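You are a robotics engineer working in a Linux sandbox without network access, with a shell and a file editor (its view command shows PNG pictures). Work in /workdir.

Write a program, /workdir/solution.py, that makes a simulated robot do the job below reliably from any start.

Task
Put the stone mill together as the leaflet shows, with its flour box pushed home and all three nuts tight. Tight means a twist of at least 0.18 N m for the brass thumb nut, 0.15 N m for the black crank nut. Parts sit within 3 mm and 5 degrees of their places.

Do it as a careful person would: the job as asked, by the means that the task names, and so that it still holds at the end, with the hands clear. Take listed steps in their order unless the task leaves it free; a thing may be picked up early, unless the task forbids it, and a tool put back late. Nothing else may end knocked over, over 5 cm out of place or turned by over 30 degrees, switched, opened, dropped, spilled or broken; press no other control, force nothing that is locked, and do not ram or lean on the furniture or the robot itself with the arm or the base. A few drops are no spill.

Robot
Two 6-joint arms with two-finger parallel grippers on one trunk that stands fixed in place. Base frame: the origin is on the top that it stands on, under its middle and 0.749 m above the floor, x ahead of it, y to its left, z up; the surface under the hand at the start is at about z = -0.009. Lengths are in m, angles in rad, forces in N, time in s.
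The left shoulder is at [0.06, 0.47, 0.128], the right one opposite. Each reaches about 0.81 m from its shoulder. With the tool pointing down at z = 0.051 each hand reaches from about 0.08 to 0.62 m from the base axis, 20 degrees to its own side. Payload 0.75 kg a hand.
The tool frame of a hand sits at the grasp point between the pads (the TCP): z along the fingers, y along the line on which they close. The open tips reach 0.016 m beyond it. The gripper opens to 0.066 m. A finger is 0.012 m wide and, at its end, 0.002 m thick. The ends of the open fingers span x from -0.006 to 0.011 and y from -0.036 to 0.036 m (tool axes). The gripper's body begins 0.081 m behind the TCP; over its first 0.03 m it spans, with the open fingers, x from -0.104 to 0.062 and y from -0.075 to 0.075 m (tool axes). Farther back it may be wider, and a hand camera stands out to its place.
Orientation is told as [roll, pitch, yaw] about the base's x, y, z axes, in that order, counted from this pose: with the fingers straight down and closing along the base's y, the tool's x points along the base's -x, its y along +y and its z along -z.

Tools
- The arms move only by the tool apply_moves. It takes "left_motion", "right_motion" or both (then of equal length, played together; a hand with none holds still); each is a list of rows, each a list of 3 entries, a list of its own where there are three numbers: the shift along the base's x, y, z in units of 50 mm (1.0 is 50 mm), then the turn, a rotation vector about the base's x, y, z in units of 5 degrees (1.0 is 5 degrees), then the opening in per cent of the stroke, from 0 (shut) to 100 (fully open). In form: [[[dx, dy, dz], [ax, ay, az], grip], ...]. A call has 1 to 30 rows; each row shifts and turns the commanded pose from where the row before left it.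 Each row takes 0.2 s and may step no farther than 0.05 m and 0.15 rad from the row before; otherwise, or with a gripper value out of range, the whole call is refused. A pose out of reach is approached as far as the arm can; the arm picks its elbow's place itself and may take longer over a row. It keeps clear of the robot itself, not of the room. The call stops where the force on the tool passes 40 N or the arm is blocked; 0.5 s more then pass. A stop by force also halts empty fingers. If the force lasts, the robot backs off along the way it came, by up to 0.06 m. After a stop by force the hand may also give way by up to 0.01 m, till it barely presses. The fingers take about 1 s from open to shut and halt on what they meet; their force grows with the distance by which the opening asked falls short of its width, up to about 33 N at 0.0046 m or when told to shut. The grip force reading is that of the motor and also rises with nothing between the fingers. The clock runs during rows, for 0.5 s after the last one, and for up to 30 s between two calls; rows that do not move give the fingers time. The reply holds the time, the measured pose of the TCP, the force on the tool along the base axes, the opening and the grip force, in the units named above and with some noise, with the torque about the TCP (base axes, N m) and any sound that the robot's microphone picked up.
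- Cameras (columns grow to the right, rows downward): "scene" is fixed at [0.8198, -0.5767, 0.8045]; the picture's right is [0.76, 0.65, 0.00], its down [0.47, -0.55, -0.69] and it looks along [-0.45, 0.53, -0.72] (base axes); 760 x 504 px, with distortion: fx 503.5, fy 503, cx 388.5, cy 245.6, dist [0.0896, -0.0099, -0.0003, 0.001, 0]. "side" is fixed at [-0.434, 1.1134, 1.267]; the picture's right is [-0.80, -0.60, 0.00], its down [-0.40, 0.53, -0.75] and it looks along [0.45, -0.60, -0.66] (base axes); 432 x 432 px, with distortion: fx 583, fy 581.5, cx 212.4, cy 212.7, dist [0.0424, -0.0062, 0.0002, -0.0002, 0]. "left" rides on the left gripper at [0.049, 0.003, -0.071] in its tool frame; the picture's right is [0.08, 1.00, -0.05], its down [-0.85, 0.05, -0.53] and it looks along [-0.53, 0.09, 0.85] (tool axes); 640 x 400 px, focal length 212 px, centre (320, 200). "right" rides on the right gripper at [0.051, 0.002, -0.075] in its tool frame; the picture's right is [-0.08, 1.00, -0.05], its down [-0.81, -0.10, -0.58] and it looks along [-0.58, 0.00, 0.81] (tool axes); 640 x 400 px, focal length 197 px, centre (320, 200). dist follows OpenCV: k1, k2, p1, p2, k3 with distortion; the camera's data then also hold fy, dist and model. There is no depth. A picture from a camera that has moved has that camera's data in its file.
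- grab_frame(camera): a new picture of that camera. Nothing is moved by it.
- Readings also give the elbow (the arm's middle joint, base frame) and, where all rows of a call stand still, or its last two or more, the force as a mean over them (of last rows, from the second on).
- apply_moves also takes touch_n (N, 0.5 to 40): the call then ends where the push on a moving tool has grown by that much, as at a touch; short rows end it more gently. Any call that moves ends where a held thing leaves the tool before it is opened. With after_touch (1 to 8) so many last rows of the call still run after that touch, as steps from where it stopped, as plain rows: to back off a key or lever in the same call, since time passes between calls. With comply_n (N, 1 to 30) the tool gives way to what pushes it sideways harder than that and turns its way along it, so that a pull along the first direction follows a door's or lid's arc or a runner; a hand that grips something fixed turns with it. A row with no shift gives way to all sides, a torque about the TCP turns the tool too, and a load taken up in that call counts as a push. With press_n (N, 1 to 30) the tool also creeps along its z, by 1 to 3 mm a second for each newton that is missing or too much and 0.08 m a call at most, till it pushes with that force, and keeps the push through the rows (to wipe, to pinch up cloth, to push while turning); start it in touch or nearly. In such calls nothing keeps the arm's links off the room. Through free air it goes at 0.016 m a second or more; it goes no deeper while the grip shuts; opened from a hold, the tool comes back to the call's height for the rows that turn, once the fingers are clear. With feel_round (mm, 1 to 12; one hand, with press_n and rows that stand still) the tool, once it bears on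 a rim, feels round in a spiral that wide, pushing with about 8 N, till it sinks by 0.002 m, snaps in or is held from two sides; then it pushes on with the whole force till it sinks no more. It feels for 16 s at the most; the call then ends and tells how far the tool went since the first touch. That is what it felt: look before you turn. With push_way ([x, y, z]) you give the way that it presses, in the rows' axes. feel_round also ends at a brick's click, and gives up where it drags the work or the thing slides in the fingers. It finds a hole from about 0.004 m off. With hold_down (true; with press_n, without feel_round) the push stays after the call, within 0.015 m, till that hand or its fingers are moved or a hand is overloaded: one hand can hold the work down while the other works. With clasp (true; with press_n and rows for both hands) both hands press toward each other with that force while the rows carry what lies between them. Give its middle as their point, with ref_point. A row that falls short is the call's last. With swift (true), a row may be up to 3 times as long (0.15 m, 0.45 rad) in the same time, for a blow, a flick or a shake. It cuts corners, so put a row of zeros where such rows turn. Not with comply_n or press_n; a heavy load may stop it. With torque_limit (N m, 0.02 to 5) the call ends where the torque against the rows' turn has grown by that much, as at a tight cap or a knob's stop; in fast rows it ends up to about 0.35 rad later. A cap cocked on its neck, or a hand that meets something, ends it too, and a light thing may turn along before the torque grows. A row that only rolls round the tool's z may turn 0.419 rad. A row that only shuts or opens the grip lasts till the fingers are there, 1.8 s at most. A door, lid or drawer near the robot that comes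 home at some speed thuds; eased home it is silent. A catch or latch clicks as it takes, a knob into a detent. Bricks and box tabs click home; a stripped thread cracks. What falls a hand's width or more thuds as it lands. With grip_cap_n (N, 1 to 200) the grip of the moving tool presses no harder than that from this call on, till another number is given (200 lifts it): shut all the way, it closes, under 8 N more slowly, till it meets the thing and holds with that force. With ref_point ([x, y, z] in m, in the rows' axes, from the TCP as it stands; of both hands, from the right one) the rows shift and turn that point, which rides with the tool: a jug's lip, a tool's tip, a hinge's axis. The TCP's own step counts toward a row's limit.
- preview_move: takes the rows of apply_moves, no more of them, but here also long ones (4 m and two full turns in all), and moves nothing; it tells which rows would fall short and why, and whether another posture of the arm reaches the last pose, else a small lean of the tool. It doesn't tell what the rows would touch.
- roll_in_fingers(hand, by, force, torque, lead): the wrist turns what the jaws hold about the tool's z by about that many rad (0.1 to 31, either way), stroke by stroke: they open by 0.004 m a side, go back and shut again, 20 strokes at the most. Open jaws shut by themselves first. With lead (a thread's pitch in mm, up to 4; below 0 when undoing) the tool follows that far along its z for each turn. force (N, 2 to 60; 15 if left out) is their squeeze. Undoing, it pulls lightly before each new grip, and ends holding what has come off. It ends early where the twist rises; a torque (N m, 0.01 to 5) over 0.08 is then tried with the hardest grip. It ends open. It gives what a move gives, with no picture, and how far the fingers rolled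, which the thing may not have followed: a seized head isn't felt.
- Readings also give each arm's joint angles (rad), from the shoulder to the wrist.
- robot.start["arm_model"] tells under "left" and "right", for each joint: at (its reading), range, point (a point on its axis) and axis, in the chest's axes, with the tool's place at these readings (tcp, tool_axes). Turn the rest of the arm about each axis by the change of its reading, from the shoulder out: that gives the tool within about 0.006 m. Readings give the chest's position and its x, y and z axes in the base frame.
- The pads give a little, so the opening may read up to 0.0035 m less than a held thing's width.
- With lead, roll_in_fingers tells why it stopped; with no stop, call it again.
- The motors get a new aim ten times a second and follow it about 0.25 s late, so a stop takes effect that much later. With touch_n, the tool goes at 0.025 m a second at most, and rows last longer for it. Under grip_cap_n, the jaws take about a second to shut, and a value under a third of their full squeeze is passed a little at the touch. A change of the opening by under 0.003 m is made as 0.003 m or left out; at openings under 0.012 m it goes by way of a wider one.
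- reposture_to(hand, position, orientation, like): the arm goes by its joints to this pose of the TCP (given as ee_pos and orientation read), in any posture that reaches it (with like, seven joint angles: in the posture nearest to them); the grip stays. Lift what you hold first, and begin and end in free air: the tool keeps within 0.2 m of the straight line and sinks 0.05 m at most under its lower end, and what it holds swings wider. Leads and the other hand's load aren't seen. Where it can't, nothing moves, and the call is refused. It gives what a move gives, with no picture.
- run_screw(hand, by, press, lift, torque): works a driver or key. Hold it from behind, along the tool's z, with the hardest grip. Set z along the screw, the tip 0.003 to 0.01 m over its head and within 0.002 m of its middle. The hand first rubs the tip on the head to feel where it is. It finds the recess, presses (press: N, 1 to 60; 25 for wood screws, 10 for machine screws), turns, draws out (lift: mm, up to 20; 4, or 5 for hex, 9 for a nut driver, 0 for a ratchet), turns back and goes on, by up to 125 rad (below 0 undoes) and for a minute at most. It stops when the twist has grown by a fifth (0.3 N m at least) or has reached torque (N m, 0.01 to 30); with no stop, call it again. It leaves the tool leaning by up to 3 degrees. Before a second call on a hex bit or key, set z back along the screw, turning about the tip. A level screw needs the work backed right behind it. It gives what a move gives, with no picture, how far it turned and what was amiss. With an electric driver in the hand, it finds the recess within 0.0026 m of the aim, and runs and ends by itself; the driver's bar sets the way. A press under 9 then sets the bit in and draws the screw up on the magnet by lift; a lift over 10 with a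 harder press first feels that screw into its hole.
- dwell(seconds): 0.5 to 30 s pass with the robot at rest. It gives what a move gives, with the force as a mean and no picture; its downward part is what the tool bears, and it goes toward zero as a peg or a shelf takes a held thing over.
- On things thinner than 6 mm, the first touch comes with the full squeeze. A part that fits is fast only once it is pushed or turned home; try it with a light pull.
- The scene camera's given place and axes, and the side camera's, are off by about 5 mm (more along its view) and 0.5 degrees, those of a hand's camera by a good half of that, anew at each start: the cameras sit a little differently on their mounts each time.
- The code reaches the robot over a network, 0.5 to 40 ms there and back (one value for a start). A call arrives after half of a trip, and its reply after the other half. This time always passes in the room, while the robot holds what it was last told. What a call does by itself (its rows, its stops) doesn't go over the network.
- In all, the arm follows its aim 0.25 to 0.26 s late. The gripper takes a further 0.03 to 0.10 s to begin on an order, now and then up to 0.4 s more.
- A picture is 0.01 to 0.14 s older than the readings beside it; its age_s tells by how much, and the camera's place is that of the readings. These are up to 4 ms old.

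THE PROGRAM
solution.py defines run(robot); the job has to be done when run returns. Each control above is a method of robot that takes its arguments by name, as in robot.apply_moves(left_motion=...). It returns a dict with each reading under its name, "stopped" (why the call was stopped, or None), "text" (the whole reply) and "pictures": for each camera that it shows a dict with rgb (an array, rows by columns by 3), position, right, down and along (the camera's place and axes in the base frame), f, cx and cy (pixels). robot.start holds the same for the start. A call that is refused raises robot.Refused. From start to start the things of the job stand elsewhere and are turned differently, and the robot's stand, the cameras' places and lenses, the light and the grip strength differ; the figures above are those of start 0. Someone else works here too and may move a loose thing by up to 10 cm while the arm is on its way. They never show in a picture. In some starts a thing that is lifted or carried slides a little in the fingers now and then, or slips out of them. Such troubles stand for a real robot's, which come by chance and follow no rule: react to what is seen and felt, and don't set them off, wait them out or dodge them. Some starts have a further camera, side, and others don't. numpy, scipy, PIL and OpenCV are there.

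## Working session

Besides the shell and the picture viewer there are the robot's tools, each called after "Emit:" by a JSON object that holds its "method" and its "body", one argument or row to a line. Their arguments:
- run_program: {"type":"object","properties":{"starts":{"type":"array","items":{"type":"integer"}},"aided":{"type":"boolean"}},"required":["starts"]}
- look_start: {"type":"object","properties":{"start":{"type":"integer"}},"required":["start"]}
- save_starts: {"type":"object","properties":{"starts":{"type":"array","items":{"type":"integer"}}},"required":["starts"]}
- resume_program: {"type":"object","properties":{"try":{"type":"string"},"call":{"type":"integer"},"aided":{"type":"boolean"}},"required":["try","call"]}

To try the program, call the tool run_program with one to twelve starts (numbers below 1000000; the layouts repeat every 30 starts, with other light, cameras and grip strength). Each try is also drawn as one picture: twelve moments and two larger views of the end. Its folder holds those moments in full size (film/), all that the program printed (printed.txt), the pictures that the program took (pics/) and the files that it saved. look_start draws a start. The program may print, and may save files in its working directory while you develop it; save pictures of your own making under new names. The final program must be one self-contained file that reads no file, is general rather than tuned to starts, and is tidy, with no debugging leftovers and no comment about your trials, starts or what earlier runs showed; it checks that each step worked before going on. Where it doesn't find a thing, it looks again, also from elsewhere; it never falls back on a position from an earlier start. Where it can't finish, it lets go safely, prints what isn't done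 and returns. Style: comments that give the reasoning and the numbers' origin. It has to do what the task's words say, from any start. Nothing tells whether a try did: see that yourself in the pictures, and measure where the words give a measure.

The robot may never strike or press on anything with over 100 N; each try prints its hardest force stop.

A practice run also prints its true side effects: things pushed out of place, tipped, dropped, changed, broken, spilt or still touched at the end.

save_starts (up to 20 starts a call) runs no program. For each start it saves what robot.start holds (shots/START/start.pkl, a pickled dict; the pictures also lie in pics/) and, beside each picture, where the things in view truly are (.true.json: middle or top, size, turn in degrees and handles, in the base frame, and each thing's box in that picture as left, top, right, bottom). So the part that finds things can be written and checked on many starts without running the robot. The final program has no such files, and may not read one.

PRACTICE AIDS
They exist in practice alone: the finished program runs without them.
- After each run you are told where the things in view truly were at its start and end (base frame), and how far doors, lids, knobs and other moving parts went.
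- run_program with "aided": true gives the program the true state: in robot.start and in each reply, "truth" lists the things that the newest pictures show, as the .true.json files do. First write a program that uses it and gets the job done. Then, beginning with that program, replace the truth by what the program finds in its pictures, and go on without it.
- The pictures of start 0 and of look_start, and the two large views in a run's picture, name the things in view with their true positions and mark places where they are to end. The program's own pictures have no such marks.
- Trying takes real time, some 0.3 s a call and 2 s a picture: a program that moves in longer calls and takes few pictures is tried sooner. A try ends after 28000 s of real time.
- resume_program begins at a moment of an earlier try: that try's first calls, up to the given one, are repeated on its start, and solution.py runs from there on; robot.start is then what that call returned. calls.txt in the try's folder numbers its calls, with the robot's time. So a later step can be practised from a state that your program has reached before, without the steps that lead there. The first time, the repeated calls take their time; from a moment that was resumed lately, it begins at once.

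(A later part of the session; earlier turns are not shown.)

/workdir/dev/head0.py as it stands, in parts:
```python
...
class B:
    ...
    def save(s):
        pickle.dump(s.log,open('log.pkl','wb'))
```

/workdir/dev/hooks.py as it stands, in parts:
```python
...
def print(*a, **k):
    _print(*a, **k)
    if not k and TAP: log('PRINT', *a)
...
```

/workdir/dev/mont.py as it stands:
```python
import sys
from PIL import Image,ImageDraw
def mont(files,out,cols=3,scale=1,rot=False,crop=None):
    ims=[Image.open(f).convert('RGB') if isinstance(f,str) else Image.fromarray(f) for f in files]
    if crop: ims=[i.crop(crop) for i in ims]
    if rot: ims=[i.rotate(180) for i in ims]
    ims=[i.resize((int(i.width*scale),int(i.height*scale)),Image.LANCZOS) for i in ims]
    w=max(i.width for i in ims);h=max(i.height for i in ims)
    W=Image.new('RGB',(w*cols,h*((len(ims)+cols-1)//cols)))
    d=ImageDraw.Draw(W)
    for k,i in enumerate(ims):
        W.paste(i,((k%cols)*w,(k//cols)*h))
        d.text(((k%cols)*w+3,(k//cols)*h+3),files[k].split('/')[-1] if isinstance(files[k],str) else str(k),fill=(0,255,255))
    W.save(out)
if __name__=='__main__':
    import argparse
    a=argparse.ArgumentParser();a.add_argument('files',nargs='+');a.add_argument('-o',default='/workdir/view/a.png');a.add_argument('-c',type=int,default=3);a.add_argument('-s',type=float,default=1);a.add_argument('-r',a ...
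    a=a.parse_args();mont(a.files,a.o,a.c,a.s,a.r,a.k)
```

```bash
cd /workdir && r=runs/039_start382; cat $r/calls.txt; head -30 $r/printed.txt | cut -c1-220; ls $r/film $r/pics; grep -n "black crank" $r/printed.txt | cut -c1-140
```

```text
1 3.0 s apply_moves
2 3.7 s reposture_to
3 3.7 s grab_frame
4 6.2 s apply_moves
5 6.9 s reposture_to
6 6.9 s grab_frame
7 10.6 s apply_moves
8 11.3 s reposture_to
9 11.3 s grab_frame
10 14.2 s apply_moves
11 14.9 s reposture_to
12 14.9 s grab_frame
13 17.4 s apply_moves
14 18.1 s reposture_to
15 18.1 s grab_frame
16 21.8 s apply_moves
17 22.5 s reposture_to
18 22.5 s grab_frame
19 22.6 s grab_frame
20 22.6 s grab_frame
21 54.8 s apply_moves
22 55.5 s reposture_to
23 56.4 s apply_moves
24 56.5 s grab_frame
25 64.7 s apply_moves
26 66.2 s apply_moves
27 67.0 s reposture_to
28 67.0 s grab_frame
29 74.8 s apply_moves
30 75.5 s reposture_to
31 75.6 s grab_frame
32 83.1 s apply_moves
33 83.8 s reposture_to
34 83.8 s grab_frame
35 92.6 s apply_moves
36 96.1 s apply_moves
37 96.8 s reposture_to
38 96.8 s grab_frame
39 105.8 s apply_moves
40 111.9 s apply_moves
41 112.6 s reposture_to
42 113.5 s apply_moves
43 113.5 s grab_frame
44 120.5 s apply_moves
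45 121.3 s reposture_to
46 122.2 s apply_moves
47 122.2 s grab_frame
48 131.4 s apply_moves
49 137.6 s apply_moves
50 138.3 s reposture_to
51 138.3 s grab_frame
52 145.4 s apply_moves
53 146.2 s reposture_to
54 147.1 s apply_moves
55 147.1 s grab_frame
56 156.8 s apply_moves
57 157.5 s reposture_to
58 158.4 s apply_moves
59 158.4 s grab_frame
60 166.7 s apply_moves
61 167.4 s reposture_to
62 171.6 s apply_moves
63 172.4 s reposture_to
64 173.4 s apply_moves
65 173.4 s grab_frame
66 183.9 s apply_moves
67 188.8 s apply_moves
68 189.5 s reposture_to
69 189.5 s grab_frame
70 200.2 s apply_moves
71 206.8 s apply_moves
72 209.6 s apply_moves
73 210.3 s reposture_to
74 210.3 s grab_frame
75 220.1 s apply_moves
76 220.8 s reposture_to
77 221.7 s apply_moves
78 221.7 s grab_frame
79 232.3 s apply_moves
80 235.4 s apply_moves
81 236.2 s reposture_to
82 236.2 s grab_frame
83 245.3 s apply_moves
84 246.1 s reposture_to
85 247.0 s apply_moves
86 247.0 s grab_frame
87 259.9 s apply_moves
88 263.4 s apply_moves
89 264.1 s reposture_to
90 265.0 s apply_moves
91 265.0 s grab_frame
92 273.0 s apply_moves
93 273.7 s reposture_to
94 274.6 s apply_moves
95 274.6 s grab_frame
96 287.1 s apply_moves
97 291.8 s apply_moves
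98 292.5 s reposture_to
99 292.5 s grab_frame
100 304.2 s apply_moves
101 304.9 s reposture_to
102 304.9 s grab_frame
103 316.9 s apply_moves
104 317.6 s reposture_to
105 349.6 s apply_moves
106 350.3 s reposture_to
107 350.3 s grab_frame
108 352.9 s apply_moves
109 353.6 s reposture_to
110 353.6 s grab_frame
111 355.2 s apply_moves
112 355.9 s reposture_to
113 355.9 s grab_frame
114 361.8 s apply_moves
115 362.6 s reposture_to
116 362.6 s grab_frame
117 366.1 s apply_moves
118 366.8 s reposture_to
119 366.8 s grab_frame
120 372.7 s apply_moves
121 373.4 s reposture_to
122 376.7 s apply_moves
123 377.4 s reposture_to
124 377.4 s grab_frame
125 379.0 s apply_moves
126 379.7 s reposture_to
127 379.8 s grab_frame
128 382.8 s apply_moves
129 383.5 s reposture_to
130 383.5 s grab_frame
131 389.2 s apply_moves
132 389.9 s reposture_to
133 389.9 s grab_frame
134 391.8 s apply_moves
135 392.5 s reposture_to
136 392.5 s grab_frame
137 396.6 s apply_moves
138 397.3 s reposture_to
139 397.4 s grab_frame
140 400.4 s apply_moves
141 401.1 s reposture_to
142 401.1 s grab_frame
143 406.1 s apply_moves
144 406.8 s reposture_to
145 442.5 s apply_moves
146 443.2 s reposture_to
147 443.2 s grab_frame
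148 450.2 s apply_moves
149 450.9 s reposture_to
150 450.9 s grab_frame
151 454.2 s apply_moves
152 454.2 s grab_frame
153 457.2 s apply_moves
154 458.3 s apply_moves
155 459.1 s apply_moves
156 460.7 s apply_moves
157 462.0 s apply_moves
158 462.0 s grab_frame
159 468.6 s apply_moves
160 469.3 s reposture_to
161 469.3 s grab_frame
162 471.8 s apply_moves
163 472.9 s apply_moves
164 473.8 s apply_moves
165 475.1 s apply_moves
166 477.8 s apply_moves
167 479.3 s apply_moves
168 483.9 s apply_moves
169 484.7 s reposture_to
170 484.7 s grab_frame
171 486.3 s apply_moves
172 486.4 s grab_frame
173 487.5 s apply_moves
174 488.7 s apply_moves
175 489.4 s apply_moves
176 490.7 s apply_moves
177 492.0 s apply_moves
178 492.0 s grab_frame
179 497.4 s apply_moves
180 498.1 s reposture_to
181 498.1 s grab_frame
182 501.0 s apply_moves
183 502.1 s apply_moves
184 503.2 s apply_moves
185 504.6 s apply_moves
186 511.6 s apply_moves
187 517.7 s apply_moves
188 518.4 s reposture_to
189 519.9 s apply_moves
190 523.4 s apply_moves
191 524.1 s reposture_to
192 524.1 s grab_frame
193 526.2 s apply_moves
194 526.2 s grab_frame
195 527.6 s apply_moves
196 528.7 s apply_moves
197 529.4 s apply_moves
198 530.7 s apply_moves
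199 532.0 s apply_moves
200 532.1 s grab_frame
201 538.9 s apply_moves
202 539.6 s reposture_to
203 541.7 s apply_moves
204 541.7 s grab_frame
205 544.8 s apply_moves
206 544.8 s grab_frame
207 547.7 s apply_moves
208 549.0 s apply_moves
209 551.1 s apply_moves
210 552.6 s apply_moves
211 554.0 s apply_moves
212 554.7 s apply_moves
213 555.8 s apply_moves
214 555.8 s grab_frame
215 558.2 s apply_moves
216 559.0 s apply_moves
217 559.7 s apply_moves
218 560.4 s apply_moves
219 561.1 s apply_moves
220 562.5 s apply_moves
221 564.4 s apply_moves
222 566.1 s apply_moves
223 567.4 s apply_moves
224 568.1 s apply_moves
225 569.5 s apply_moves
226 571.2 s apply_moves
227 573.5 s apply_moves
228 576.0 s apply_moves
229 578.8 s apply_moves
230 581.1 s apply_moves
231 581.8 s apply_moves
232 583.1 s apply_moves
233 584.4 s apply_moves
234 586.3 s apply_moves
235 593.2 s apply_moves
236 594.2 s apply_moves
237 594.9 s reposture_to
238 596.2 s apply_moves
239 603.0 s apply_moves
240 603.9 s apply_moves
241 604.6 s reposture_to
242 605.5 s apply_moves
243 605.5 s grab_frame
244 607.0 s apply_moves
245 607.0 s grab_frame
246 608.4 s apply_moves
247 609.3 s apply_moves
248 610.2 s apply_moves
249 610.9 s apply_moves
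250 612.2 s apply_moves
251 612.2 s grab_frame
252 614.9 s apply_moves
253 616.2 s apply_moves
254 617.5 s apply_moves
255 618.8 s apply_moves
256 620.4 s apply_moves
257 622.7 s apply_moves
258 625.4 s apply_moves
259 628.1 s apply_moves
260 630.9 s apply_moves
261 633.6 s apply_moves
262 635.5 s apply_moves
263 636.8 s apply_moves
264 637.9 s apply_moves
265 638.7 s apply_moves
266 639.8 s apply_moves
267 641.1 s apply_moves
268 642.0 s apply_moves
269 643.5 s apply_moves
270 648.0 s apply_moves
271 648.8 s reposture_to
272 649.7 s apply_moves
273 649.7 s grab_frame
274 654.4 s apply_moves
275 655.1 s reposture_to
276 656.1 s apply_moves
277 656.1 s grab_frame
278 659.6 s apply_moves
279 660.9 s apply_moves
280 669.5 s apply_moves
281 671.9 s apply_moves
282 672.6 s reposture_to
283 674.5 s apply_moves
284 674.5 s grab_frame
285 676.0 s apply_moves
286 676.1 s grab_frame
287 677.1 s apply_moves
288 678.2 s apply_moves
289 679.0 s apply_moves
290 680.3 s apply_moves
291 681.6 s apply_moves
292 681.6 s grab_frame
293 687.8 s apply_moves
294 688.5 s reposture_to
295 690.0 s apply_moves
296 690.0 s grab_frame
297 691.7 s apply_moves
298 691.7 s grab_frame
299 693.4 s apply_moves
300 696.3 s apply_moves
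301 699.2 s apply_moves
302 699.2 s grab_frame
303 701.0 s apply_moves
304 701.0 s grab_frame
305 704.5 s apply_moves
306 707.4 s apply_moves
307 710.3 s apply_moves
308 710.3 s grab_frame
309 711.9 s apply_moves
310 713.3 s apply_moves
311 713.3 s grab_frame
312 715.2 s apply_moves
313 716.7 s apply_moves
314 723.4 s apply_moves
315 724.1 s reposture_to
316 724.1 s grab_frame
317 727.2 s apply_moves
318 727.2 s grab_frame
319 729.4 s apply_moves
320 730.6 s apply_moves
321 731.3 s apply_moves
322 732.9 s apply_moves
323 734.2 s apply_moves
324 734.3 s grab_frame
325 742.4 s apply_moves
326 743.1 s reposture_to
327 745.6 s apply_moves
328 745.6 s grab_frame
329 747.6 s apply_moves
330 747.6 s grab_frame
331 750.1 s apply_moves
332 753.0 s apply_moves
333 755.9 s apply_moves
334 758.9 s apply_moves
335 758.9 s grab_frame
336 761.2 s apply_moves
337 762.5 s apply_moves
338 762.6 s grab_frame
339 768.1 s apply_moves
340 769.4 s apply_moves
341 775.5 s apply_moves
342 776.2 s reposture_to
343 777.1 s apply_moves
344 777.1 s grab_frame
345 779.0 s apply_moves
346 779.0 s grab_frame
347 785.5 s apply_moves
348 786.2 s reposture_to
349 787.1 s apply_moves
350 787.1 s grab_frame
351 788.8 s apply_moves
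352 788.8 s grab_frame
353 789.9 s apply_moves
354 791.0 s apply_moves
355 791.7 s apply_moves
356 793.0 s apply_moves
357 794.6 s apply_moves
358 794.6 s grab_frame
359 800.7 s apply_moves
360 801.4 s reposture_to
361 802.3 s apply_moves
362 802.3 s grab_frame
363 803.9 s apply_moves
364 803.9 s grab_frame
365 805.8 s apply_moves
366 808.7 s apply_moves
367 811.6 s apply_moves
368 813.4 s apply_moves
369 816.3 s apply_moves
370 816.3 s grab_frame
371 818.4 s apply_moves
372 819.7 s apply_moves
373 819.7 s grab_frame
374 821.6 s apply_moves
375 823.1 s apply_moves
376 828.4 s apply_moves
377 829.2 s reposture_to
378 830.1 s apply_moves
379 830.1 s grab_frame
380 840.9 s apply_moves
381 841.6 s reposture_to
382 842.5 s apply_moves
383 842.5 s grab_frame
384 847.6 s apply_moves
385 848.3 s reposture_to
386 849.2 s apply_moves
387 849.2 s grab_frame
388 858.9 s apply_moves
389 859.6 s reposture_to
390 860.7 s apply_moves
391 860.8 s grab_frame
392 869.9 s apply_moves
393 870.6 s reposture_to
394 870.6 s grab_frame
395 878.0 s apply_moves
396 878.7 s reposture_to
397 879.9 s apply_moves
398 879.9 s grab_frame
399 890.1 s apply_moves
400 891.4 s apply_moves
401 892.1 s reposture_to
402 893.2 s apply_moves
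403 893.3 s grab_frame
404 902.8 s apply_moves
405 903.5 s reposture_to
406 903.5 s grab_frame
407 906.0 s apply_moves
408 906.1 s grab_frame
409 908.2 s apply_moves
410 909.3 s apply_moves
411 910.0 s apply_moves
412 911.6 s apply_moves
413 913.0 s apply_moves
414 913.0 s grab_frame
415 919.0 s apply_moves
416 919.7 s reposture_to
417 919.7 s grab_frame
418 921.6 s apply_moves
419 921.6 s grab_frame
420 923.1 s apply_moves
421 926.1 s apply_moves
422 929.0 s apply_moves
423 931.9 s apply_moves
424 934.8 s apply_moves
425 938.0 s apply_moves
426 939.7 s apply_moves
427 941.4 s apply_moves
428 943.1 s apply_moves
429 944.9 s apply_moves
430 946.6 s apply_moves
431 948.3 s apply_moves
432 951.2 s apply_moves
433 953.0 s apply_moves
434 955.9 s apply_moves
435 955.9 s grab_frame
436 957.8 s apply_moves
437 959.1 s apply_moves
438 959.2 s grab_frame
439 961.4 s apply_moves
440 962.8 s apply_moves
441 969.6 s apply_moves
442 971.8 s apply_moves
443 972.5 s reposture_to
444 973.4 s apply_moves
445 973.4 s grab_frame
446 975.1 s apply_moves
447 975.1 s grab_frame
448 976.2 s apply_moves
449 977.3 s apply_moves
450 978.1 s apply_moves
451 979.2 s apply_moves
452 980.5 s apply_moves
453 980.5 s grab_frame
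454 987.4 s apply_moves
455 988.2 s reposture_to
456 988.2 s grab_frame
457 991.5 s apply_moves
458 991.5 s grab_frame
459 993.6 s apply_moves
460 996.5 s apply_moves
461 999.4 s apply_moves
462 1002.4 s apply_moves
463 1005.3 s apply_moves
464 1008.2 s apply_moves
465 1009.9 s apply_moves
466 1011.8 s apply_moves
467 1013.5 s apply_moves
468 1015.2 s apply_moves
469 1018.2 s apply_moves
470 1021.2 s apply_moves
471 1023.0 s apply_moves
472 1024.7 s apply_moves
473 1027.6 s apply_moves
474 1027.6 s grab_frame
475 1030.1 s apply_moves
476 1031.5 s apply_moves
477 1031.5 s grab_frame
478 1035.4 s apply_moves
479 1036.5 s apply_moves
480 1043.6 s apply_moves
481 1045.5 s apply_moves
482 1046.2 s reposture_to
483 1047.5 s apply_moves
484 1047.5 s grab_frame
485 1049.1 s apply_moves
486 1049.8 s apply_moves
487 1049.8 s grab_frame
488 1051.1 s apply_moves
489 1051.8 s apply_moves
490 1052.5 s apply_moves
491 1053.2 s apply_moves
492 1054.4 s apply_moves
493 1055.1 s apply_moves
494 1056.2 s apply_moves
495 1057.5 s apply_moves
496 1057.5 s grab_frame
497 1064.9 s apply_moves
498 1065.6 s reposture_to
499 1065.6 s grab_frame
500 1069.9 s apply_moves
501 1069.9 s grab_frame
502 1072.0 s apply_moves
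503 1075.0 s apply_moves
504 1077.9 s apply_moves
505 1080.8 s apply_moves
506 1080.8 s grab_frame
507 1083.0 s apply_moves
508 1084.3 s apply_moves
509 1084.3 s grab_frame
510 1085.9 s apply_moves
511 1087.4 s apply_moves
512 1090.8 s apply_moves
513 1091.5 s reposture_to
514 1092.7 s apply_moves
515 1092.7 s grab_frame
516 1100.9 s apply_moves
517 1103.6 s apply_moves
518 1104.3 s reposture_to
519 1104.4 s grab_frame
520 1108.3 s apply_moves
521 1115.6 s apply_moves
522 1122.1 s apply_moves
523 1124.0 s apply_moves
524 1124.7 s reposture_to
525 1124.8 s grab_frame
526 1126.0 s apply_moves
527 1126.1 s grab_frame
528 1127.2 s apply_moves
529 1127.9 s apply_moves
530 1129.0 s apply_moves
531 1129.9 s apply_moves
532 1130.6 s apply_moves
533 1131.9 s apply_moves
534 1133.3 s apply_moves
535 1133.3 s grab_frame
536 1141.4 s apply_moves
537 1142.1 s reposture_to
538 1142.1 s grab_frame
539 1143.5 s apply_moves
540 1143.5 s grab_frame
541 1144.9 s apply_moves
542 1147.8 s apply_moves
543 1150.7 s apply_moves
544 1152.4 s apply_moves
545 1154.1 s apply_moves
546 1155.8 s apply_moves
547 1157.6 s apply_moves
548 1159.3 s apply_moves
549 1162.2 s apply_moves
550 1162.2 s grab_frame
551 1163.7 s apply_moves
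552 1165.0 s apply_moves
553 1165.0 s grab_frame
554 1166.7 s apply_moves
555 1168.0 s apply_moves
556 1172.6 s apply_moves
557 1173.3 s reposture_to
558 1174.6 s apply_moves
559 1181.1 s apply_moves
560 1181.8 s reposture_to
561 1181.8 s grab_frame
562 1183.1 s apply_moves
563 1183.1 s grab_frame
564 1183.9 s apply_moves
565 1185.0 s apply_moves
566 1185.8 s apply_moves
567 1187.1 s apply_moves
568 1188.4 s apply_moves
569 1188.4 s grab_frame
570 1195.3 s apply_moves
571 1199.5 s apply_moves
572 1200.2 s reposture_to
573 1200.2 s grab_frame
574 1201.7 s apply_moves
575 1201.7 s grab_frame
576 1203.0 s apply_moves
577 1205.9 s apply_moves
578 1208.8 s apply_moves
579 1211.8 s apply_moves
580 1214.7 s apply_moves
581 1216.4 s apply_moves
582 1218.1 s apply_moves
583 1220.0 s apply_moves
584 1221.7 s apply_moves
585 1223.4 s apply_moves
586 1226.3 s apply_moves
587 1226.3 s grab_frame
588 1227.8 s apply_moves
589 1229.1 s apply_moves
590 1229.1 s grab_frame
591 1230.6 s apply_moves
592 1232.1 s apply_moves
593 1236.3 s apply_moves
594 1237.0 s reposture_to
595 1241.4 s apply_moves
596 1242.1 s reposture_to
597 1243.0 s apply_moves
598 1243.0 s grab_frame
599 1249.1 s apply_moves
600 1249.8 s reposture_to
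601 1250.7 s apply_moves
602 1250.7 s grab_frame
603 1253.6 s apply_moves
604 1254.7 s apply_moves
605 1261.0 s apply_moves
606 1261.7 s reposture_to
607 1261.7 s grab_frame
608 1263.1 s apply_moves
609 1263.1 s grab_frame
610 1264.1 s apply_moves
611 1265.3 s apply_moves
612 1266.0 s apply_moves
613 1266.7 s apply_moves
614 1267.8 s apply_moves
615 1269.1 s apply_moves
616 1269.1 s grab_frame
617 1274.6 s apply_moves
618 1275.3 s reposture_to
619 1276.2 s apply_moves
620 1276.2 s grab_frame
621 1277.8 s apply_moves
622 1277.8 s grab_frame
623 1279.4 s apply_moves
624 1282.3 s apply_moves
625 1282.3 s grab_frame
626 1286.2 s apply_moves
627 1286.2 s grab_frame
< truncated lines 628-730 >
...30 1522.5 s apply_moves
731 1524.2 s apply_moves
732 1526.3 s apply_moves
733 1527.4 s apply_moves
734 1528.2 s reposture_to
735 1529.8 s apply_moves
736 1530.5 s reposture_to
737 1531.2 s apply_moves
738 1531.9 s apply_moves
739 1533.4 s apply_moves
740 1534.1 s apply_moves
741 1534.8 s apply_moves
742 1535.6 s apply_moves
743 1536.7 s apply_moves
744 1537.8 s apply_moves
745 1538.8 s apply_moves
746 1540.1 s apply_moves
747 1542.8 s apply_moves
748 1543.5 s reposture_to
749 1543.5 s grab_frame
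750 1547.5 s apply_moves
751 1548.2 s reposture_to
752 1548.2 s grab_frame
753 1550.3 s apply_moves
754 1557.0 s apply_moves
755 1560.4 s apply_moves
756 1561.1 s reposture_to
757 1561.1 s grab_frame
758 1562.5 s apply_moves
759 1562.5 s grab_frame
760 1563.3 s apply_moves
761 1564.0 s apply_moves
762 1564.8 s apply_moves
763 1565.9 s apply_moves
764 1566.6 s apply_moves
765 1567.9 s apply_moves
766 1569.2 s apply_moves
767 1569.2 s grab_frame
768 1574.5 s apply_moves
769 1575.3 s reposture_to
770 1575.3 s grab_frame
771 1577.0 s apply_moves
772 1577.0 s grab_frame
773 1578.6 s apply_moves
774 1584.0 s apply_moves
775 1589.3 s apply_moves
776 1589.3 s grab_frame
777 1591.1 s apply_moves
778 1592.4 s apply_moves
779 1592.5 s grab_frame
780 1594.1 s apply_moves
781 1595.4 s apply_moves
782 1600.9 s apply_moves
783 1601.6 s reposture_to
784 1602.9 s apply_moves
785 1607.7 s apply_moves
786 1608.4 s reposture_to
787 1609.5 s apply_moves
788 1609.6 s grab_frame
789 1611.2 s apply_moves
790 1613.1 s apply_moves
791 1617.0 s apply_moves
792 1619.0 s apply_moves
793 1623.2 s apply_moves
794 1623.9 s reposture_to
795 1624.6 s apply_moves
796 1626.5 s apply_moves
797 1631.2 s apply_moves
798 1632.8 s apply_moves
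799 1636.9 s apply_moves
800 1637.6 s reposture_to
801 1638.3 s apply_moves
802 1640.2 s apply_moves
803 1644.7 s apply_moves
804 1646.6 s apply_moves
805 1650.7 s apply_moves
806 1651.5 s reposture_to
807 1652.2 s apply_moves
808 1654.1 s apply_moves
809 1658.4 s apply_moves
810 1660.8 s apply_moves
811 1664.9 s apply_moves
812 1665.6 s reposture_to
813 1666.3 s apply_moves
814 1668.2 s apply_moves
815 1672.5 s apply_moves
816 1674.1 s apply_moves
817 1678.2 s apply_moves
818 1678.9 s reposture_to
819 1679.7 s apply_moves
820 1680.4 s apply_moves
821 1682.1 s apply_moves
822 1686.1 s apply_moves
823 1688.0 s apply_moves
824 1692.3 s apply_moves
825 1693.0 s reposture_to
826 1693.7 s apply_moves
827 1694.5 s apply_moves
828 1696.3 s apply_moves
829 1700.2 s apply_moves
830 1702.1 s apply_moves
831 1706.3 s apply_moves
832 1707.1 s reposture_to
833 1707.8 s apply_moves
834 1709.5 s apply_moves
835 1713.9 s apply_moves
836 1715.9 s apply_moves
837 1720.0 s apply_moves
838 1720.7 s reposture_to
839 1721.4 s apply_moves
840 1723.3 s apply_moves
841 1727.3 s apply_moves
842 1729.2 s apply_moves
843 1733.4 s apply_moves
844 1734.2 s reposture_to
845 1735.0 s apply_moves
846 1736.7 s apply_moves
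847 1740.7 s apply_moves
848 1742.2 s apply_moves
849 1746.4 s apply_moves
850 1747.1 s reposture_to
851 1747.8 s apply_moves
852 1748.5 s apply_moves
853 1749.2 s apply_moves
854 1749.9 s apply_moves
855 1750.7 s apply_moves
856 1752.6 s apply_moves
857 1756.5 s apply_moves
858 1758.0 s apply_moves
859 1762.3 s apply_moves
860 1763.0 s reposture_to
861 1763.7 s apply_moves
862 1765.4 s apply_moves
863 1769.9 s apply_moves
864 1771.4 s apply_moves
865 1775.5 s apply_moves
866 1776.2 s reposture_to
867 1777.0 s apply_moves
868 1778.7 s apply_moves
869 1784.2 s apply_moves
870 1785.7 s apply_moves
871 1789.9 s apply_moves
872 1790.7 s reposture_to
873 1791.4 s apply_moves
874 1793.3 s apply_moves
875 1798.4 s apply_moves
876 1800.4 s apply_moves
877 1804.5 s apply_moves
878 1805.2 s reposture_to
879 1805.9 s apply_moves
880 1807.6 s apply_moves
881 1811.7 s apply_moves
882 1813.8 s apply_moves
883 1817.9 s apply_moves
884 1818.7 s reposture_to
885 1819.4 s apply_moves
886 1821.1 s apply_moves
887 1826.6 s apply_moves
888 1828.5 s apply_moves
889 1832.8 s apply_moves
890 1833.5 s reposture_to
891 1834.2 s apply_moves
892 1835.9 s apply_moves
893 1838.1 s apply_moves
894 1839.2 s apply_moves
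895 1839.9 s reposture_to
896 1841.2 s apply_moves
897 1841.9 s reposture_to
898 1842.7 s apply_moves
899 1843.8 s apply_moves
900 1844.5 s apply_moves
901 1845.2 s apply_moves
902 1845.9 s apply_moves
903 1846.6 s apply_moves
904 1847.3 s apply_moves
905 1848.0 s apply_moves
906 1848.8 s apply_moves
907 1849.5 s apply_moves
908 1850.6 s apply_moves
909 1851.7 s apply_moves
910 1852.6 s apply_moves
911 1853.9 s apply_moves
912 1856.0 s apply_moves
913 1856.7 s reposture_to
914 1856.7 s grab_frame
915 1863.5 s apply_moves
916 1864.3 s reposture_to
917 1864.3 s grab_frame
918 1869.2 s apply_moves
919 1869.9 s reposture_to
920 1871.2 s apply_moves
921 1877.8 s apply_moves
922 1878.5 s reposture_to
923 1879.6 s apply_moves
924 1879.6 s grab_frame
925 1881.3 s apply_moves
926 1882.4 s apply_moves
927 1883.1 s apply_moves
928 1883.8 s apply_moves
929 1884.5 s apply_moves
930 1885.7 s apply_moves
931 1886.9 s apply_moves
932 1887.9 s apply_moves
933 1889.2 s apply_moves
934 1891.9 s apply_moves
935 1892.7 s reposture_to
936 1892.7 s grab_frame
937 1897.8 s apply_moves
938 1898.5 s reposture_to
939 1898.5 s grab_frame
940 1903.5 s apply_moves
941 1904.2 s reposture_to
942 1905.1 s apply_moves
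943 1905.1 s grab_frame
944 1912.2 s apply_moves
945 1912.9 s reposture_to
946 1913.8 s apply_moves
947 1913.8 s grab_frame
948 1916.3 s apply_moves
949 1917.6 s apply_moves
950 1924.8 s apply_moves
951 1925.5 s reposture_to
952 1925.5 s grab_frame
953 1926.9 s apply_moves
954 1926.9 s grab_frame
955 1928.0 s apply_moves
956 1929.1 s apply_moves
957 1929.8 s apply_moves
958 1931.1 s apply_moves
959 1932.4 s apply_moves
960 1932.4 s grab_frame
961 1940.3 s apply_moves
962 1941.2 s apply_moves
963 1941.9 s reposture_to
964 1942.8 s apply_moves
965 1942.8 s grab_frame
966 1945.1 s apply_moves
967 1945.1 s grab_frame
968 1947.3 s apply_moves
969 1950.2 s apply_moves
970 1950.2 s grab_frame
971 1954.5 s apply_moves
972 1954.6 s grab_frame
973 1958.9 s apply_moves
974 1958.9 s grab_frame
975 1963.2 s apply_moves
976 1963.2 s grab_frame
977 1967.3 s apply_moves
978 1967.3 s grab_frame
979 1971.5 s apply_moves
980 1971.5 s grab_frame
981 1973.8 s apply_moves
982 1975.1 s apply_moves
983 1975.1 s grab_frame
984 1977.5 s apply_moves
985 1978.6 s apply_moves
986 1985.4 s apply_moves
987 1987.9 s apply_moves
988 1988.6 s reposture_to
989 1988.6 s grab_frame
990 1990.0 s apply_moves
991 1990.0 s grab_frame
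992 1991.1 s apply_moves
993 1992.2 s apply_moves
994 1992.9 s apply_moves
995 1994.2 s apply_moves
996 1995.5 s apply_moves
997 1995.6 s grab_frame
998 2000.4 s apply_moves
999 2001.1 s reposture_to
1000 2002.0 s apply_moves
1001 2002.0 s grab_frame
1002 2003.7 s apply_moves
1003 2003.7 s grab_frame
1004 2005.1 s apply_moves
1005 2005.8 s apply_moves
1006 2006.5 s apply_moves
1007 2011.9 s apply_moves
1008 2017.2 s apply_moves
1009 2022.5 s apply_moves
1010 2022.5 s grab_frame
1011 2024.0 s apply_moves
1012 2025.3 s apply_moves
1013 2025.3 s grab_frame
1014 2029.4 s apply_moves
1015 2030.5 s apply_moves
1016 2037.3 s apply_moves
1017 2038.2 s apply_moves
1018 2038.9 s reposture_to
1019 2039.8 s apply_moves
1020 2039.8 s grab_frame
1021 2042.5 s apply_moves
1022 2043.9 s apply_moves
1023 2045.6 s apply_moves
1024 2046.9 s apply_moves
1025 2052.0 s apply_moves
1026 2052.8 s reposture_to
1027 2053.9 s apply_moves
1028 2053.9 s grab_frame
1029 2055.3 s apply_moves
1030 2058.2 s apply_moves
1031 2061.3 s apply_moves
1032 2062.6 s apply_moves
1033 2065.9 s apply_moves
1034 2066.6 s reposture_to
1035 2067.4 s apply_moves
1036 2068.1 s apply_moves
1037 2071.2 s apply_moves
1038 2074.3 s apply_moves
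1039 2075.8 s apply_moves
1040 2079.2 s apply_moves
1041 2079.9 s reposture_to
1042 2080.6 s apply_moves
1043 2083.7 s apply_moves
1044 2087.4 s apply_moves
1045 2088.9 s apply_moves
1046 2092.2 s apply_moves
1047 2093.0 s reposture_to
1048 2093.7 s apply_moves
1049 2094.6 s apply_moves
1050 2097.7 s apply_moves
1051 2100.9 s apply_moves
1052 2102.4 s apply_moves
1053 2105.8 s apply_moves
1054 2106.5 s reposture_to
1055 2107.2 s apply_moves
1056 2107.9 s apply_moves
1057 2110.8 s apply_moves
1058 2114.4 s apply_moves
1059 2115.7 s apply_moves
1060 2119.0 s apply_moves
1061 2119.7 s reposture_to
1062 2120.6 s apply_moves
1063 2121.3 s apply_moves
1064 2124.2 s apply_moves
1065 2127.4 s apply_moves
1066 2128.7 s apply_moves
1067 2132.0 s apply_moves
1068 2132.7 s reposture_to
1069 2133.5 s apply_moves
1070 2133.5 s grab_frame
1071 2133.5 s grab_frame
1072 2133.5 s grab_frame
1073 2134.7 s apply_moves
1074 2134.7 s grab_frame
1075 2134.7 s grab_frame
1076 2135.6 s apply_moves
1077 2135.6 s grab_frame
1078 2135.7 s grab_frame
1079 2136.6 s apply_moves
1080 2136.6 s grab_frame
1081 2136.6 s grab_frame
1082 2139.0 s apply_moves
1083 2139.0 s grab_frame
1084 2139.0 s grab_frame
start None [[0.3419, -0.0422, 0.2189], [-0.021, -0.673, -0.216], 0.038, 0.0, [0.3555, -0.1321, 0.2274], 0.029]
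    {'name': 'steel spindle', 'centre': [0.345, -0.049, 0.128], 'size': [0.011, 0.011, 0.154], 'yaw': 99.0, 'tilt': 1, 'foot_top_z': [0.051, 0.205]}
    {'name': 'orange crank', 'centre': [0.352, -0.092, 0.208], 'size': [0.105, 0.025, 0.054], 'yaw': -81.0, 'tilt': 6, 'foot_top_z': [0.176, 0.24]}
    {'name': 'brass thumb nut', 'centre': [0.345, -0.106, 0.17], 'size': [0.028, 0.028, 0.016], 'yaw': 81.0, 'tilt': 0, 'foot_top_z': [0.162, 0.177]}
    {'name': 'brass thumb nut', 'centre': [0.346, 0.01, 0.17], 'size': [0.028, 0.028, 0.016], 'yaw': 47.0, 'tilt': 0, 'foot_top_z': [0.162, 0.177]}
    {'name': 'black crank nut', 'centre': [-3.151, -0.537, -0.734], 'size': [0.027, 0.027, 0.019], 'yaw': -179.0, 'tilt': 90, 'foot_top_z': [-0.751, -0.718]}
    {'name': 'spindle block', 'centre': [0.38, -0.276, 0.006], 'size': [0.062, 0.062, 0.027], 'yaw': -109.0, 'tilt': 0, 'foot_top_z': [-0.008, 0.019]}
left None []
    {'name': 'steel spindle', 'centre': [0.345, -0.049, 0.128], 'size': [0.011, 0.011, 0.154], 'yaw': 99.0, 'tilt': 1, 'foot_top_z': [0.051, 0.205]}
    {'name': 'orange crank', 'centre': [0.352, -0.092, 0.208], 'size': [0.105, 0.025, 0.054], 'yaw': -81.0, 'tilt': 6, 'foot_top_z': [0.176, 0.24]}
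    {'name': 'brass thumb nut', 'centre': [0.345, -0.106, 0.17], 'size': [0.028, 0.028, 0.016], 'yaw': 81.0, 'tilt': 0, 'foot_top_z': [0.162, 0.177]}
    {'name': 'brass thumb nut', 'centre': [0.346, 0.01, 0.17], 'size': [0.028, 0.028, 0.016], 'yaw': 47.0, 'tilt': 0, 'foot_top_z': [0.162, 0.177]}
    {'name': 'black crank nut', 'centre': [-3.151, -0.537, -0.734], 'size': [0.027, 0.027, 0.019], 'yaw': -179.0, 'tilt': 90, 'foot_top_z': [-0.751, -0.718]}
    {'name': 'spindle block', 'centre': [0.38, -0.276, 0.006], 'size': [0.062, 0.062, 0.027], 'yaw': -109.0, 'tilt': 0, 'foot_top_z': [-0.008, 0.019]}
right None []
    {'name': 'steel spindle', 'centre': [0.345, -0.049, 0.128], 'size': [0.011, 0.011, 0.154], 'yaw': 99.0, 'tilt': 1, 'foot_top_z': [0.051, 0.205]}
    {'name': 'orange crank', 'centre': [0.352, -0.092, 0.208], 'size': [0.105, 0.025, 0.054], 'yaw': -81.0, 'tilt': 6, 'foot_top_z': [0.176, 0.24]}
    {'name': 'brass thumb nut', 'centre': [0.345, -0.106, 0.17], 'size': [0.028, 0.028, 0.016], 'yaw': 81.0, 'tilt': 0, 'foot_top_z': [0.162, 0.177]}
    {'name': 'brass thumb nut', 'centre': [0.346, 0.01, 0.17], 'size': [0.028, 0.028, 0.016], 'yaw': 47.0, 'tilt': 0, 'foot_top_z': [0.162, 0.177]}
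    {'name': 'black crank nut', 'centre': [-3.151, -0.537, -0.734], 'size': [0.027, 0.027, 0.019], 'yaw': -179.0, 'tilt': 90, 'foot_top_z': [-0.751, -0.718]}
    {'name': 'spindle block', 'centre': [0.38, -0.276, 0.006], 'size': [0.062, 0.062, 0.027], 'yaw': -109.0, 'tilt': 0, 'foot_top_z': [-0.008, 0.019]}
scene None []
    {'name': 'steel spindle', 'centre': [0.345, -0.049, 0.128], 'size': [0.011, 0.011, 0.154], 'yaw': 99.0, 'tilt': 1, 'foot_top_z': [0.051, 0.205]}
    {'name': 'orange crank', 'centre': [0.352, -0.092, 0.208], 'size': [0.105, 0.025, 0.054], 'yaw': -81.0, 'tilt': 6, 'foot_top_z': [0.176, 0.24]}
    {'name': 'brass thumb nut', 'centre': [0.345, -0.106, 0.17], 'size': [0.028, 0.028, 0.016], 'yaw': 81.0, 'tilt': 0, 'foot_top_z': [0.162, 0.177]}
    {'name': 'brass thumb nut', 'centre': [0.346, 0.01, 0.17], 'size': [0.028, 0.028, 0.016], 'yaw': 47.0, 'tilt': 0, 'foot_top_z': [0.162, 0.177]}
    {'name': 'black crank nut', 'centre': [-3.151, -0.537, -0.734], 'size': [0.027, 0.027, 0.019], 'yaw': -179.0, 'tilt': 90, 'foot_top_z': [-0.751, -0.718]}
    {'name': 'spindle block', 'centre': [0.38, -0.276, 0.006], 'size': [0.062, 0.062, 0.027], 'yaw': -109.0, 'tilt': 0, 'foot_top_z': [-0.008, 0.019]}
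t: 2134.7
left_ee_pos: [0.3424, -0.042, 0.2187]
runs/039_start382/film:
00_0s.png
01_65s.png
02_138s.png
03_220s.png
04_317s.png
05_553s.png
06_763s.png
07_1159s.png
08_1354s.png
09_1589s.png
10_1955s.png
11_2139s.png

runs/039_start382/pics:
1130_left.json
1130_left.png
1131_right.json
1131_right.png
1132_scene.json
1132_scene.png
1134_left.json
1134_left.png
1135_right.json
1135_right.png
1137_left.json
1137_left.png
1138_right.json
1138_right.png
1140_left.json
1140_left.png
1141_right.json
1141_right.png
1143_left.json
1143_left.png
1144_right.json
1144_right.png
6:    {'name': 'black crank nut', 'centre': [-3.151, -0.537, -0.734], 'size': [0.027, 0.027, 0.019], 'yaw': -179.0, 'tilt': 90, 'foot_top_z'
13:    {'name': 'black crank nut', 'centre': [-3.151, -0.537, -0.734], 'size': [0.027, 0.027, 0.019], 'yaw': -179.0, 'tilt': 90, 'foot_top_z
20:    {'name': 'black crank nut', 'centre': [-3.151, -0.537, -0.734], 'size': [0.027, 0.027, 0.019], 'yaw': -179.0, 'tilt': 90, 'foot_top_z
27:    {'name': 'black crank nut', 'centre': [-3.151, -0.537, -0.734], 'size': [0.027, 0.027, 0.019], 'yaw': -179.0, 'tilt': 90, 'foot_top_z
51:    {'name': 'black crank nut', 'centre': [-3.151, -0.537, -0.734], 'size': [0.027, 0.027, 0.019], 'yaw': -179.0, 'tilt': 90, 'foot_top_z
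58:    {'name': 'black crank nut', 'centre': [-3.151, -0.537, -0.734], 'size': [0.027, 0.027, 0.019], 'yaw': -179.0, 'tilt': 90, 'foot_top_z
83:    {'name': 'black crank nut', 'centre': [-3.151, -0.537, -0.734], 'size': [0.027, 0.027, 0.019], 'yaw': -179.0, 'tilt': 90, 'foot_top_z
90:    {'name': 'black crank nut', 'centre': [-3.151, -0.537, -0.734], 'size': [0.027, 0.027, 0.019], 'yaw': -179.0, 'tilt': 90, 'foot_top_z
115:    {'name': 'black crank nut', 'centre': [-3.151, -0.537, -0.734], 'size': [0.027, 0.027, 0.019], 'yaw': -179.0, 'tilt': 90, 'foot_top_
122:    {'name': 'black crank nut', 'centre': [-3.151, -0.537, -0.734], 'size': [0.027, 0.027, 0.019], 'yaw': -179.0, 'tilt': 90, 'foot_top_
147:    {'name': 'black crank nut', 'centre': [-3.151, -0.537, -0.734], 'size': [0.027, 0.027, 0.019], 'yaw': -179.0, 'tilt': 90, 'foot_top_
154:    {'name': 'black crank nut', 'centre': [-3.151, -0.537, -0.734], 'size': [0.027, 0.027, 0.019], 'yaw': -179.0, 'tilt': 90, 'foot_top_
```

```bash
cd /workdir && for s in 381 379; do r=runs/037_start$s; n=$(wc -l < $r/calls.txt); echo $r $n; awk -v n=$n 'NR>n-140 && NR<n-60{printf "%s:%.1f%s ", $1, $2-p, ($4=="apply_moves"?"":substr($4,1,1))} {p=$2}' $r/calls.txt; echo; done; awk 'NR>1026 && NR<1200{printf "%s:%.1f%s ", $1, $2-p, ($4=="apply_moves"?"":substr($4,1,1))} {p=$2}' runs/037_start382/calls.txt
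```

```text
runs/037_start381 1265
1126:1.3 1127:3.7 1128:0.7r 1129:0.7 1130:2.0 1131:3.5 1132:1.1 1133:3.7 1134:0.8r 1135:0.7 1136:1.9 1137:3.5 1138:1.1 1139:3.7 1140:0.7r 1141:0.8 1142:1.9 1143:3.5 1144:1.1 1145:3.7 1146:0.8r 1147:0.7 1148:1.7 1149:3.9 1150:1.1 1151:3.8 1152:0.7r 1153:0.7 1154:1.9 1155:3.9 1156:1.1 1157:3.8 1158:0.7r 1159:0.9 1160:0.7 1161:1.7 1162:4.2 1163:1.1 1164:3.8 1165:0.7r 1166:0.7 1167:1.9 1168:6.1 1169:1.1 1170:3.7 1171:0.7r 1172:0.9 1173:2.0 1174:5.5 1175:1.1 1176:3.7 1177:0.7r 1178:0.7 1179:2.3 1180:6.2 1181:1.1 1182:3.7 1183:0.7r 1184:0.7 1185:1.7 1186:1.9 1187:1.1 1188:0.7r 1189:1.3 1190:0.8r 1191:0.7 1192:1.1 1193:0.7 1194:0.7 1195:0.7 1196:0.7 1197:0.8 1198:0.7 1199:0.7 1200:1.1 1201:1.3 1202:0.7r 1203:0.7 1204:1.8 
runs/037_start379 1329
1190:6.1 1191:1.1 1192:4.1 1193:0.7r 1194:0.7 1195:1.7 1196:6.1 1197:1.2 1198:3.9 1199:0.7r 1200:0.7 1201:1.8 1202:6.5 1203:1.1 1204:3.9 1205:0.8r 1206:0.7 1207:1.7 1208:6.9 1209:1.2 1210:3.9 1211:0.7r 1212:0.7 1213:2.2 1214:3.7 1215:1.1 1216:4.0 1217:0.8r 1218:0.7 1219:0.8 1220:0.7 1221:0.8 1222:1.1 1223:0.7 1224:0.7 1225:0.9 1226:0.8 1227:0.7 1228:0.7 1229:0.7 1230:1.2 1231:1.3 1232:0.7r 1233:0.7 1234:1.8 1235:6.1 1236:1.1 1237:3.9 1238:0.8r 1239:0.7 1240:1.9 1241:4.9 1242:1.1 1243:0.7r 1244:3.4 1245:0.7r 1246:0.7 1247:1.3 1248:0.8 1249:0.8 1250:0.7 1251:0.7 1252:0.7 1253:0.8 1254:0.7 1255:0.9 1256:0.7 1257:0.8 1258:0.7 1259:0.7 1260:0.7 1261:0.8 1262:0.8 1263:0.7 1264:0.7 1265:0.8 1266:0.7 1267:0.7 1268:0.7 
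1027:1.1 1028:0.0g 1029:1.4 1030:2.9 1031:3.1 1032:1.3 1033:3.3 1034:0.7r 1035:0.8 1036:0.7 1037:3.1 1038:3.1 1039:1.5 1040:3.4 1041:0.7r 1042:0.7 1043:3.1 1044:3.7 1045:1.5 1046:3.3 1047:0.8r 1048:0.7 1049:0.9 1050:3.1 1051:3.2 1052:1.5 1053:3.4 1054:0.7r 1055:0.7 1056:0.7 1057:2.9 1058:3.6 1059:1.3 1060:3.3 1061:0.7r 1062:0.9 1063:0.7 1064:2.9 1065:3.2 1066:1.3 1067:3.3 1068:0.7r 1069:0.8 1070:3.1 1071:3.1 1072:1.3 1073:3.3 1074:0.7r 1075:0.7 1076:4.0 1077:0.7r 1078:3.5 1079:2.4 1080:3.3 1081:0.7r 1082:0.8 1083:0.7 1084:1.0 1085:0.8 1086:3.6 1087:4.2 1088:1.7 1089:3.3 1090:0.7r 1091:0.8 1092:3.7 1093:3.2 1094:2.1 1095:3.3 1096:0.8r 1097:0.7 1098:3.1 1099:3.1 1100:2.2 1101:3.3 1102:0.7r 1103:0.7 1104:3.7 1105:3.5 1106:1.3 1107:3.4 1108:0.8r 1109:0.7 1110:2.9 1111:3.1 1112:2.4 1113:3.5 1114:0.7r 1115:0.7 1116:3.1 1117:3.2 1118:2.2 1119:3.3 1120:0.7r 1121:0.8 1122:0.7 1123:0.8 1124:0.7 1125:0.7 1126:3.6 1127:3.1 1128:1.4 1129:3.3 1130:0.7r 1131:0.7 1132:0.7 1133:0.7 1134:3.2 1135:5.1 1136:2.3 1137:3.4 1138:0.7r 1139:0.7 1140:5.7 1141:3.6 1142:1.5 1143:3.4 1144:0.7r 1145:0.8 1146:5.7 1147:3.9 1148:2.6 1149:3.3 1150:0.7r 1151:0.7 1152:5.8 1153:3.1 1154:2.1 1155:3.3 1156:0.8r 1157:0.7 1158:0.7 1159:3.1 1160:3.5 1161:2.8 1162:3.3 1163:0.7r 1164:0.8 1165:0.7 1166:0.7 1167:3.6 1168:4.1 1169:2.1 1170:3.3 1171:0.7r 1172:0.8 1173:0.7 1174:3.6 1175:5.5 1176:2.6 1177:3.3 1178:0.7r 1179:0.7 1180:0.7 1181:3.2 1182:5.9 1183:1.9 1184:0.8r 1185:3.3 1186:0.7r 1187:0.7 1188:1.5 1189:0.7 1190:1.3 1191:0.7r 1192:1.0 1193:0.7 1194:0.8 1195:0.7 1196:0.7 1197:1.5 1198:1.4 1199:0.8r 
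```

```bash
cd /workdir && cat dev/pics.py | head -30; ls runs/037_start382/pics | grep png | awk -F_ '$1>1050 && $1<1100' | tr '\n' ' '; python - <<'E'
from PIL import Image
import glob
a=sorted(f for f in glob.glob('runs/037_start382/pics/*.png') if 1055<int(f.split('/')[-1].split('_')[0])<1100)[-4:]
b=['runs/039_start382/pics/%s.png'%n for n in('1130_left','1131_right')]
print(a)
o=Image.new('RGB',(1500,1000))
for k,f in enumerate(a+b):
    o.paste(Image.open(f).crop((220,100,420,300)).resize((500,500),Image.LANCZOS).point(lambda v:255*(v/255)**.6),((k%3)*500,(k//3)*500))
o.save('view/a.png')
E
```

```text
# usage: pics.py run n[:x0,y0,x1,y1] ... ; montage of the raw pictures of these calls
import sys,glob,json,numpy as np,cv2
sys.path.insert(0,'/workdir/dev')
from mont import mont
from PIL import Image
def path(run,n):
    calls=[int(l.split()[0]) for l in open(f'{run}/calls.txt') if 'grab' in l]
    fs=sorted([x for x in glob.glob(f'{run}/pics/*.png') if '/000_' not in x],key=lambda x:int(x.split('/')[-1].split('_')[0]))
    return fs[calls.index(n)-len(calls)]
if __name__=='__main__':
    ims=[];run=None;W=760;cols=2
    for a in sys.argv[1:]:
        if 'start' in a: run='/workdir/runs/'+a.split('/')[-1];continue
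        if a[0]=='w': W=int(a[1:]);continue
        if a[0]=='c': cols=int(a[1:]);continue
        n,*c=a.split(':');im=np.array(Image.open(path(run,int(n))).convert('RGB'))
        if im.shape[1]==640: im=im[::-1,::-1]
        if c: x0,y0,x1,y1=map(int,c[0].split(','));im=im[y0:y1,x0:x1]
        k=W/im.shape[1];im=cv2.resize(im,None,fx=k,fy=k,interpolation=cv2.INTER_CUBIC)
        im=(255*(im/255)**0.7).astype(np.uint8);cv2.putText(im,run[-3:]+':'+n,(20,14),0,.45,(0,255,255));ims.append(im)
    mont(ims,'/workdir/view/a.png',cols)
1055_right.png 1059_right.png 1061_right.png 1068_right.png 1071_right.png 1078_right.png 1086_left.png ['runs/037_start382/pics/1068_right.png', 'runs/037_start382/pics/1071_right.png', 'runs/037_start382/pics/1078_right.png', 'runs/037_start382/pics/1086_left.png']
```

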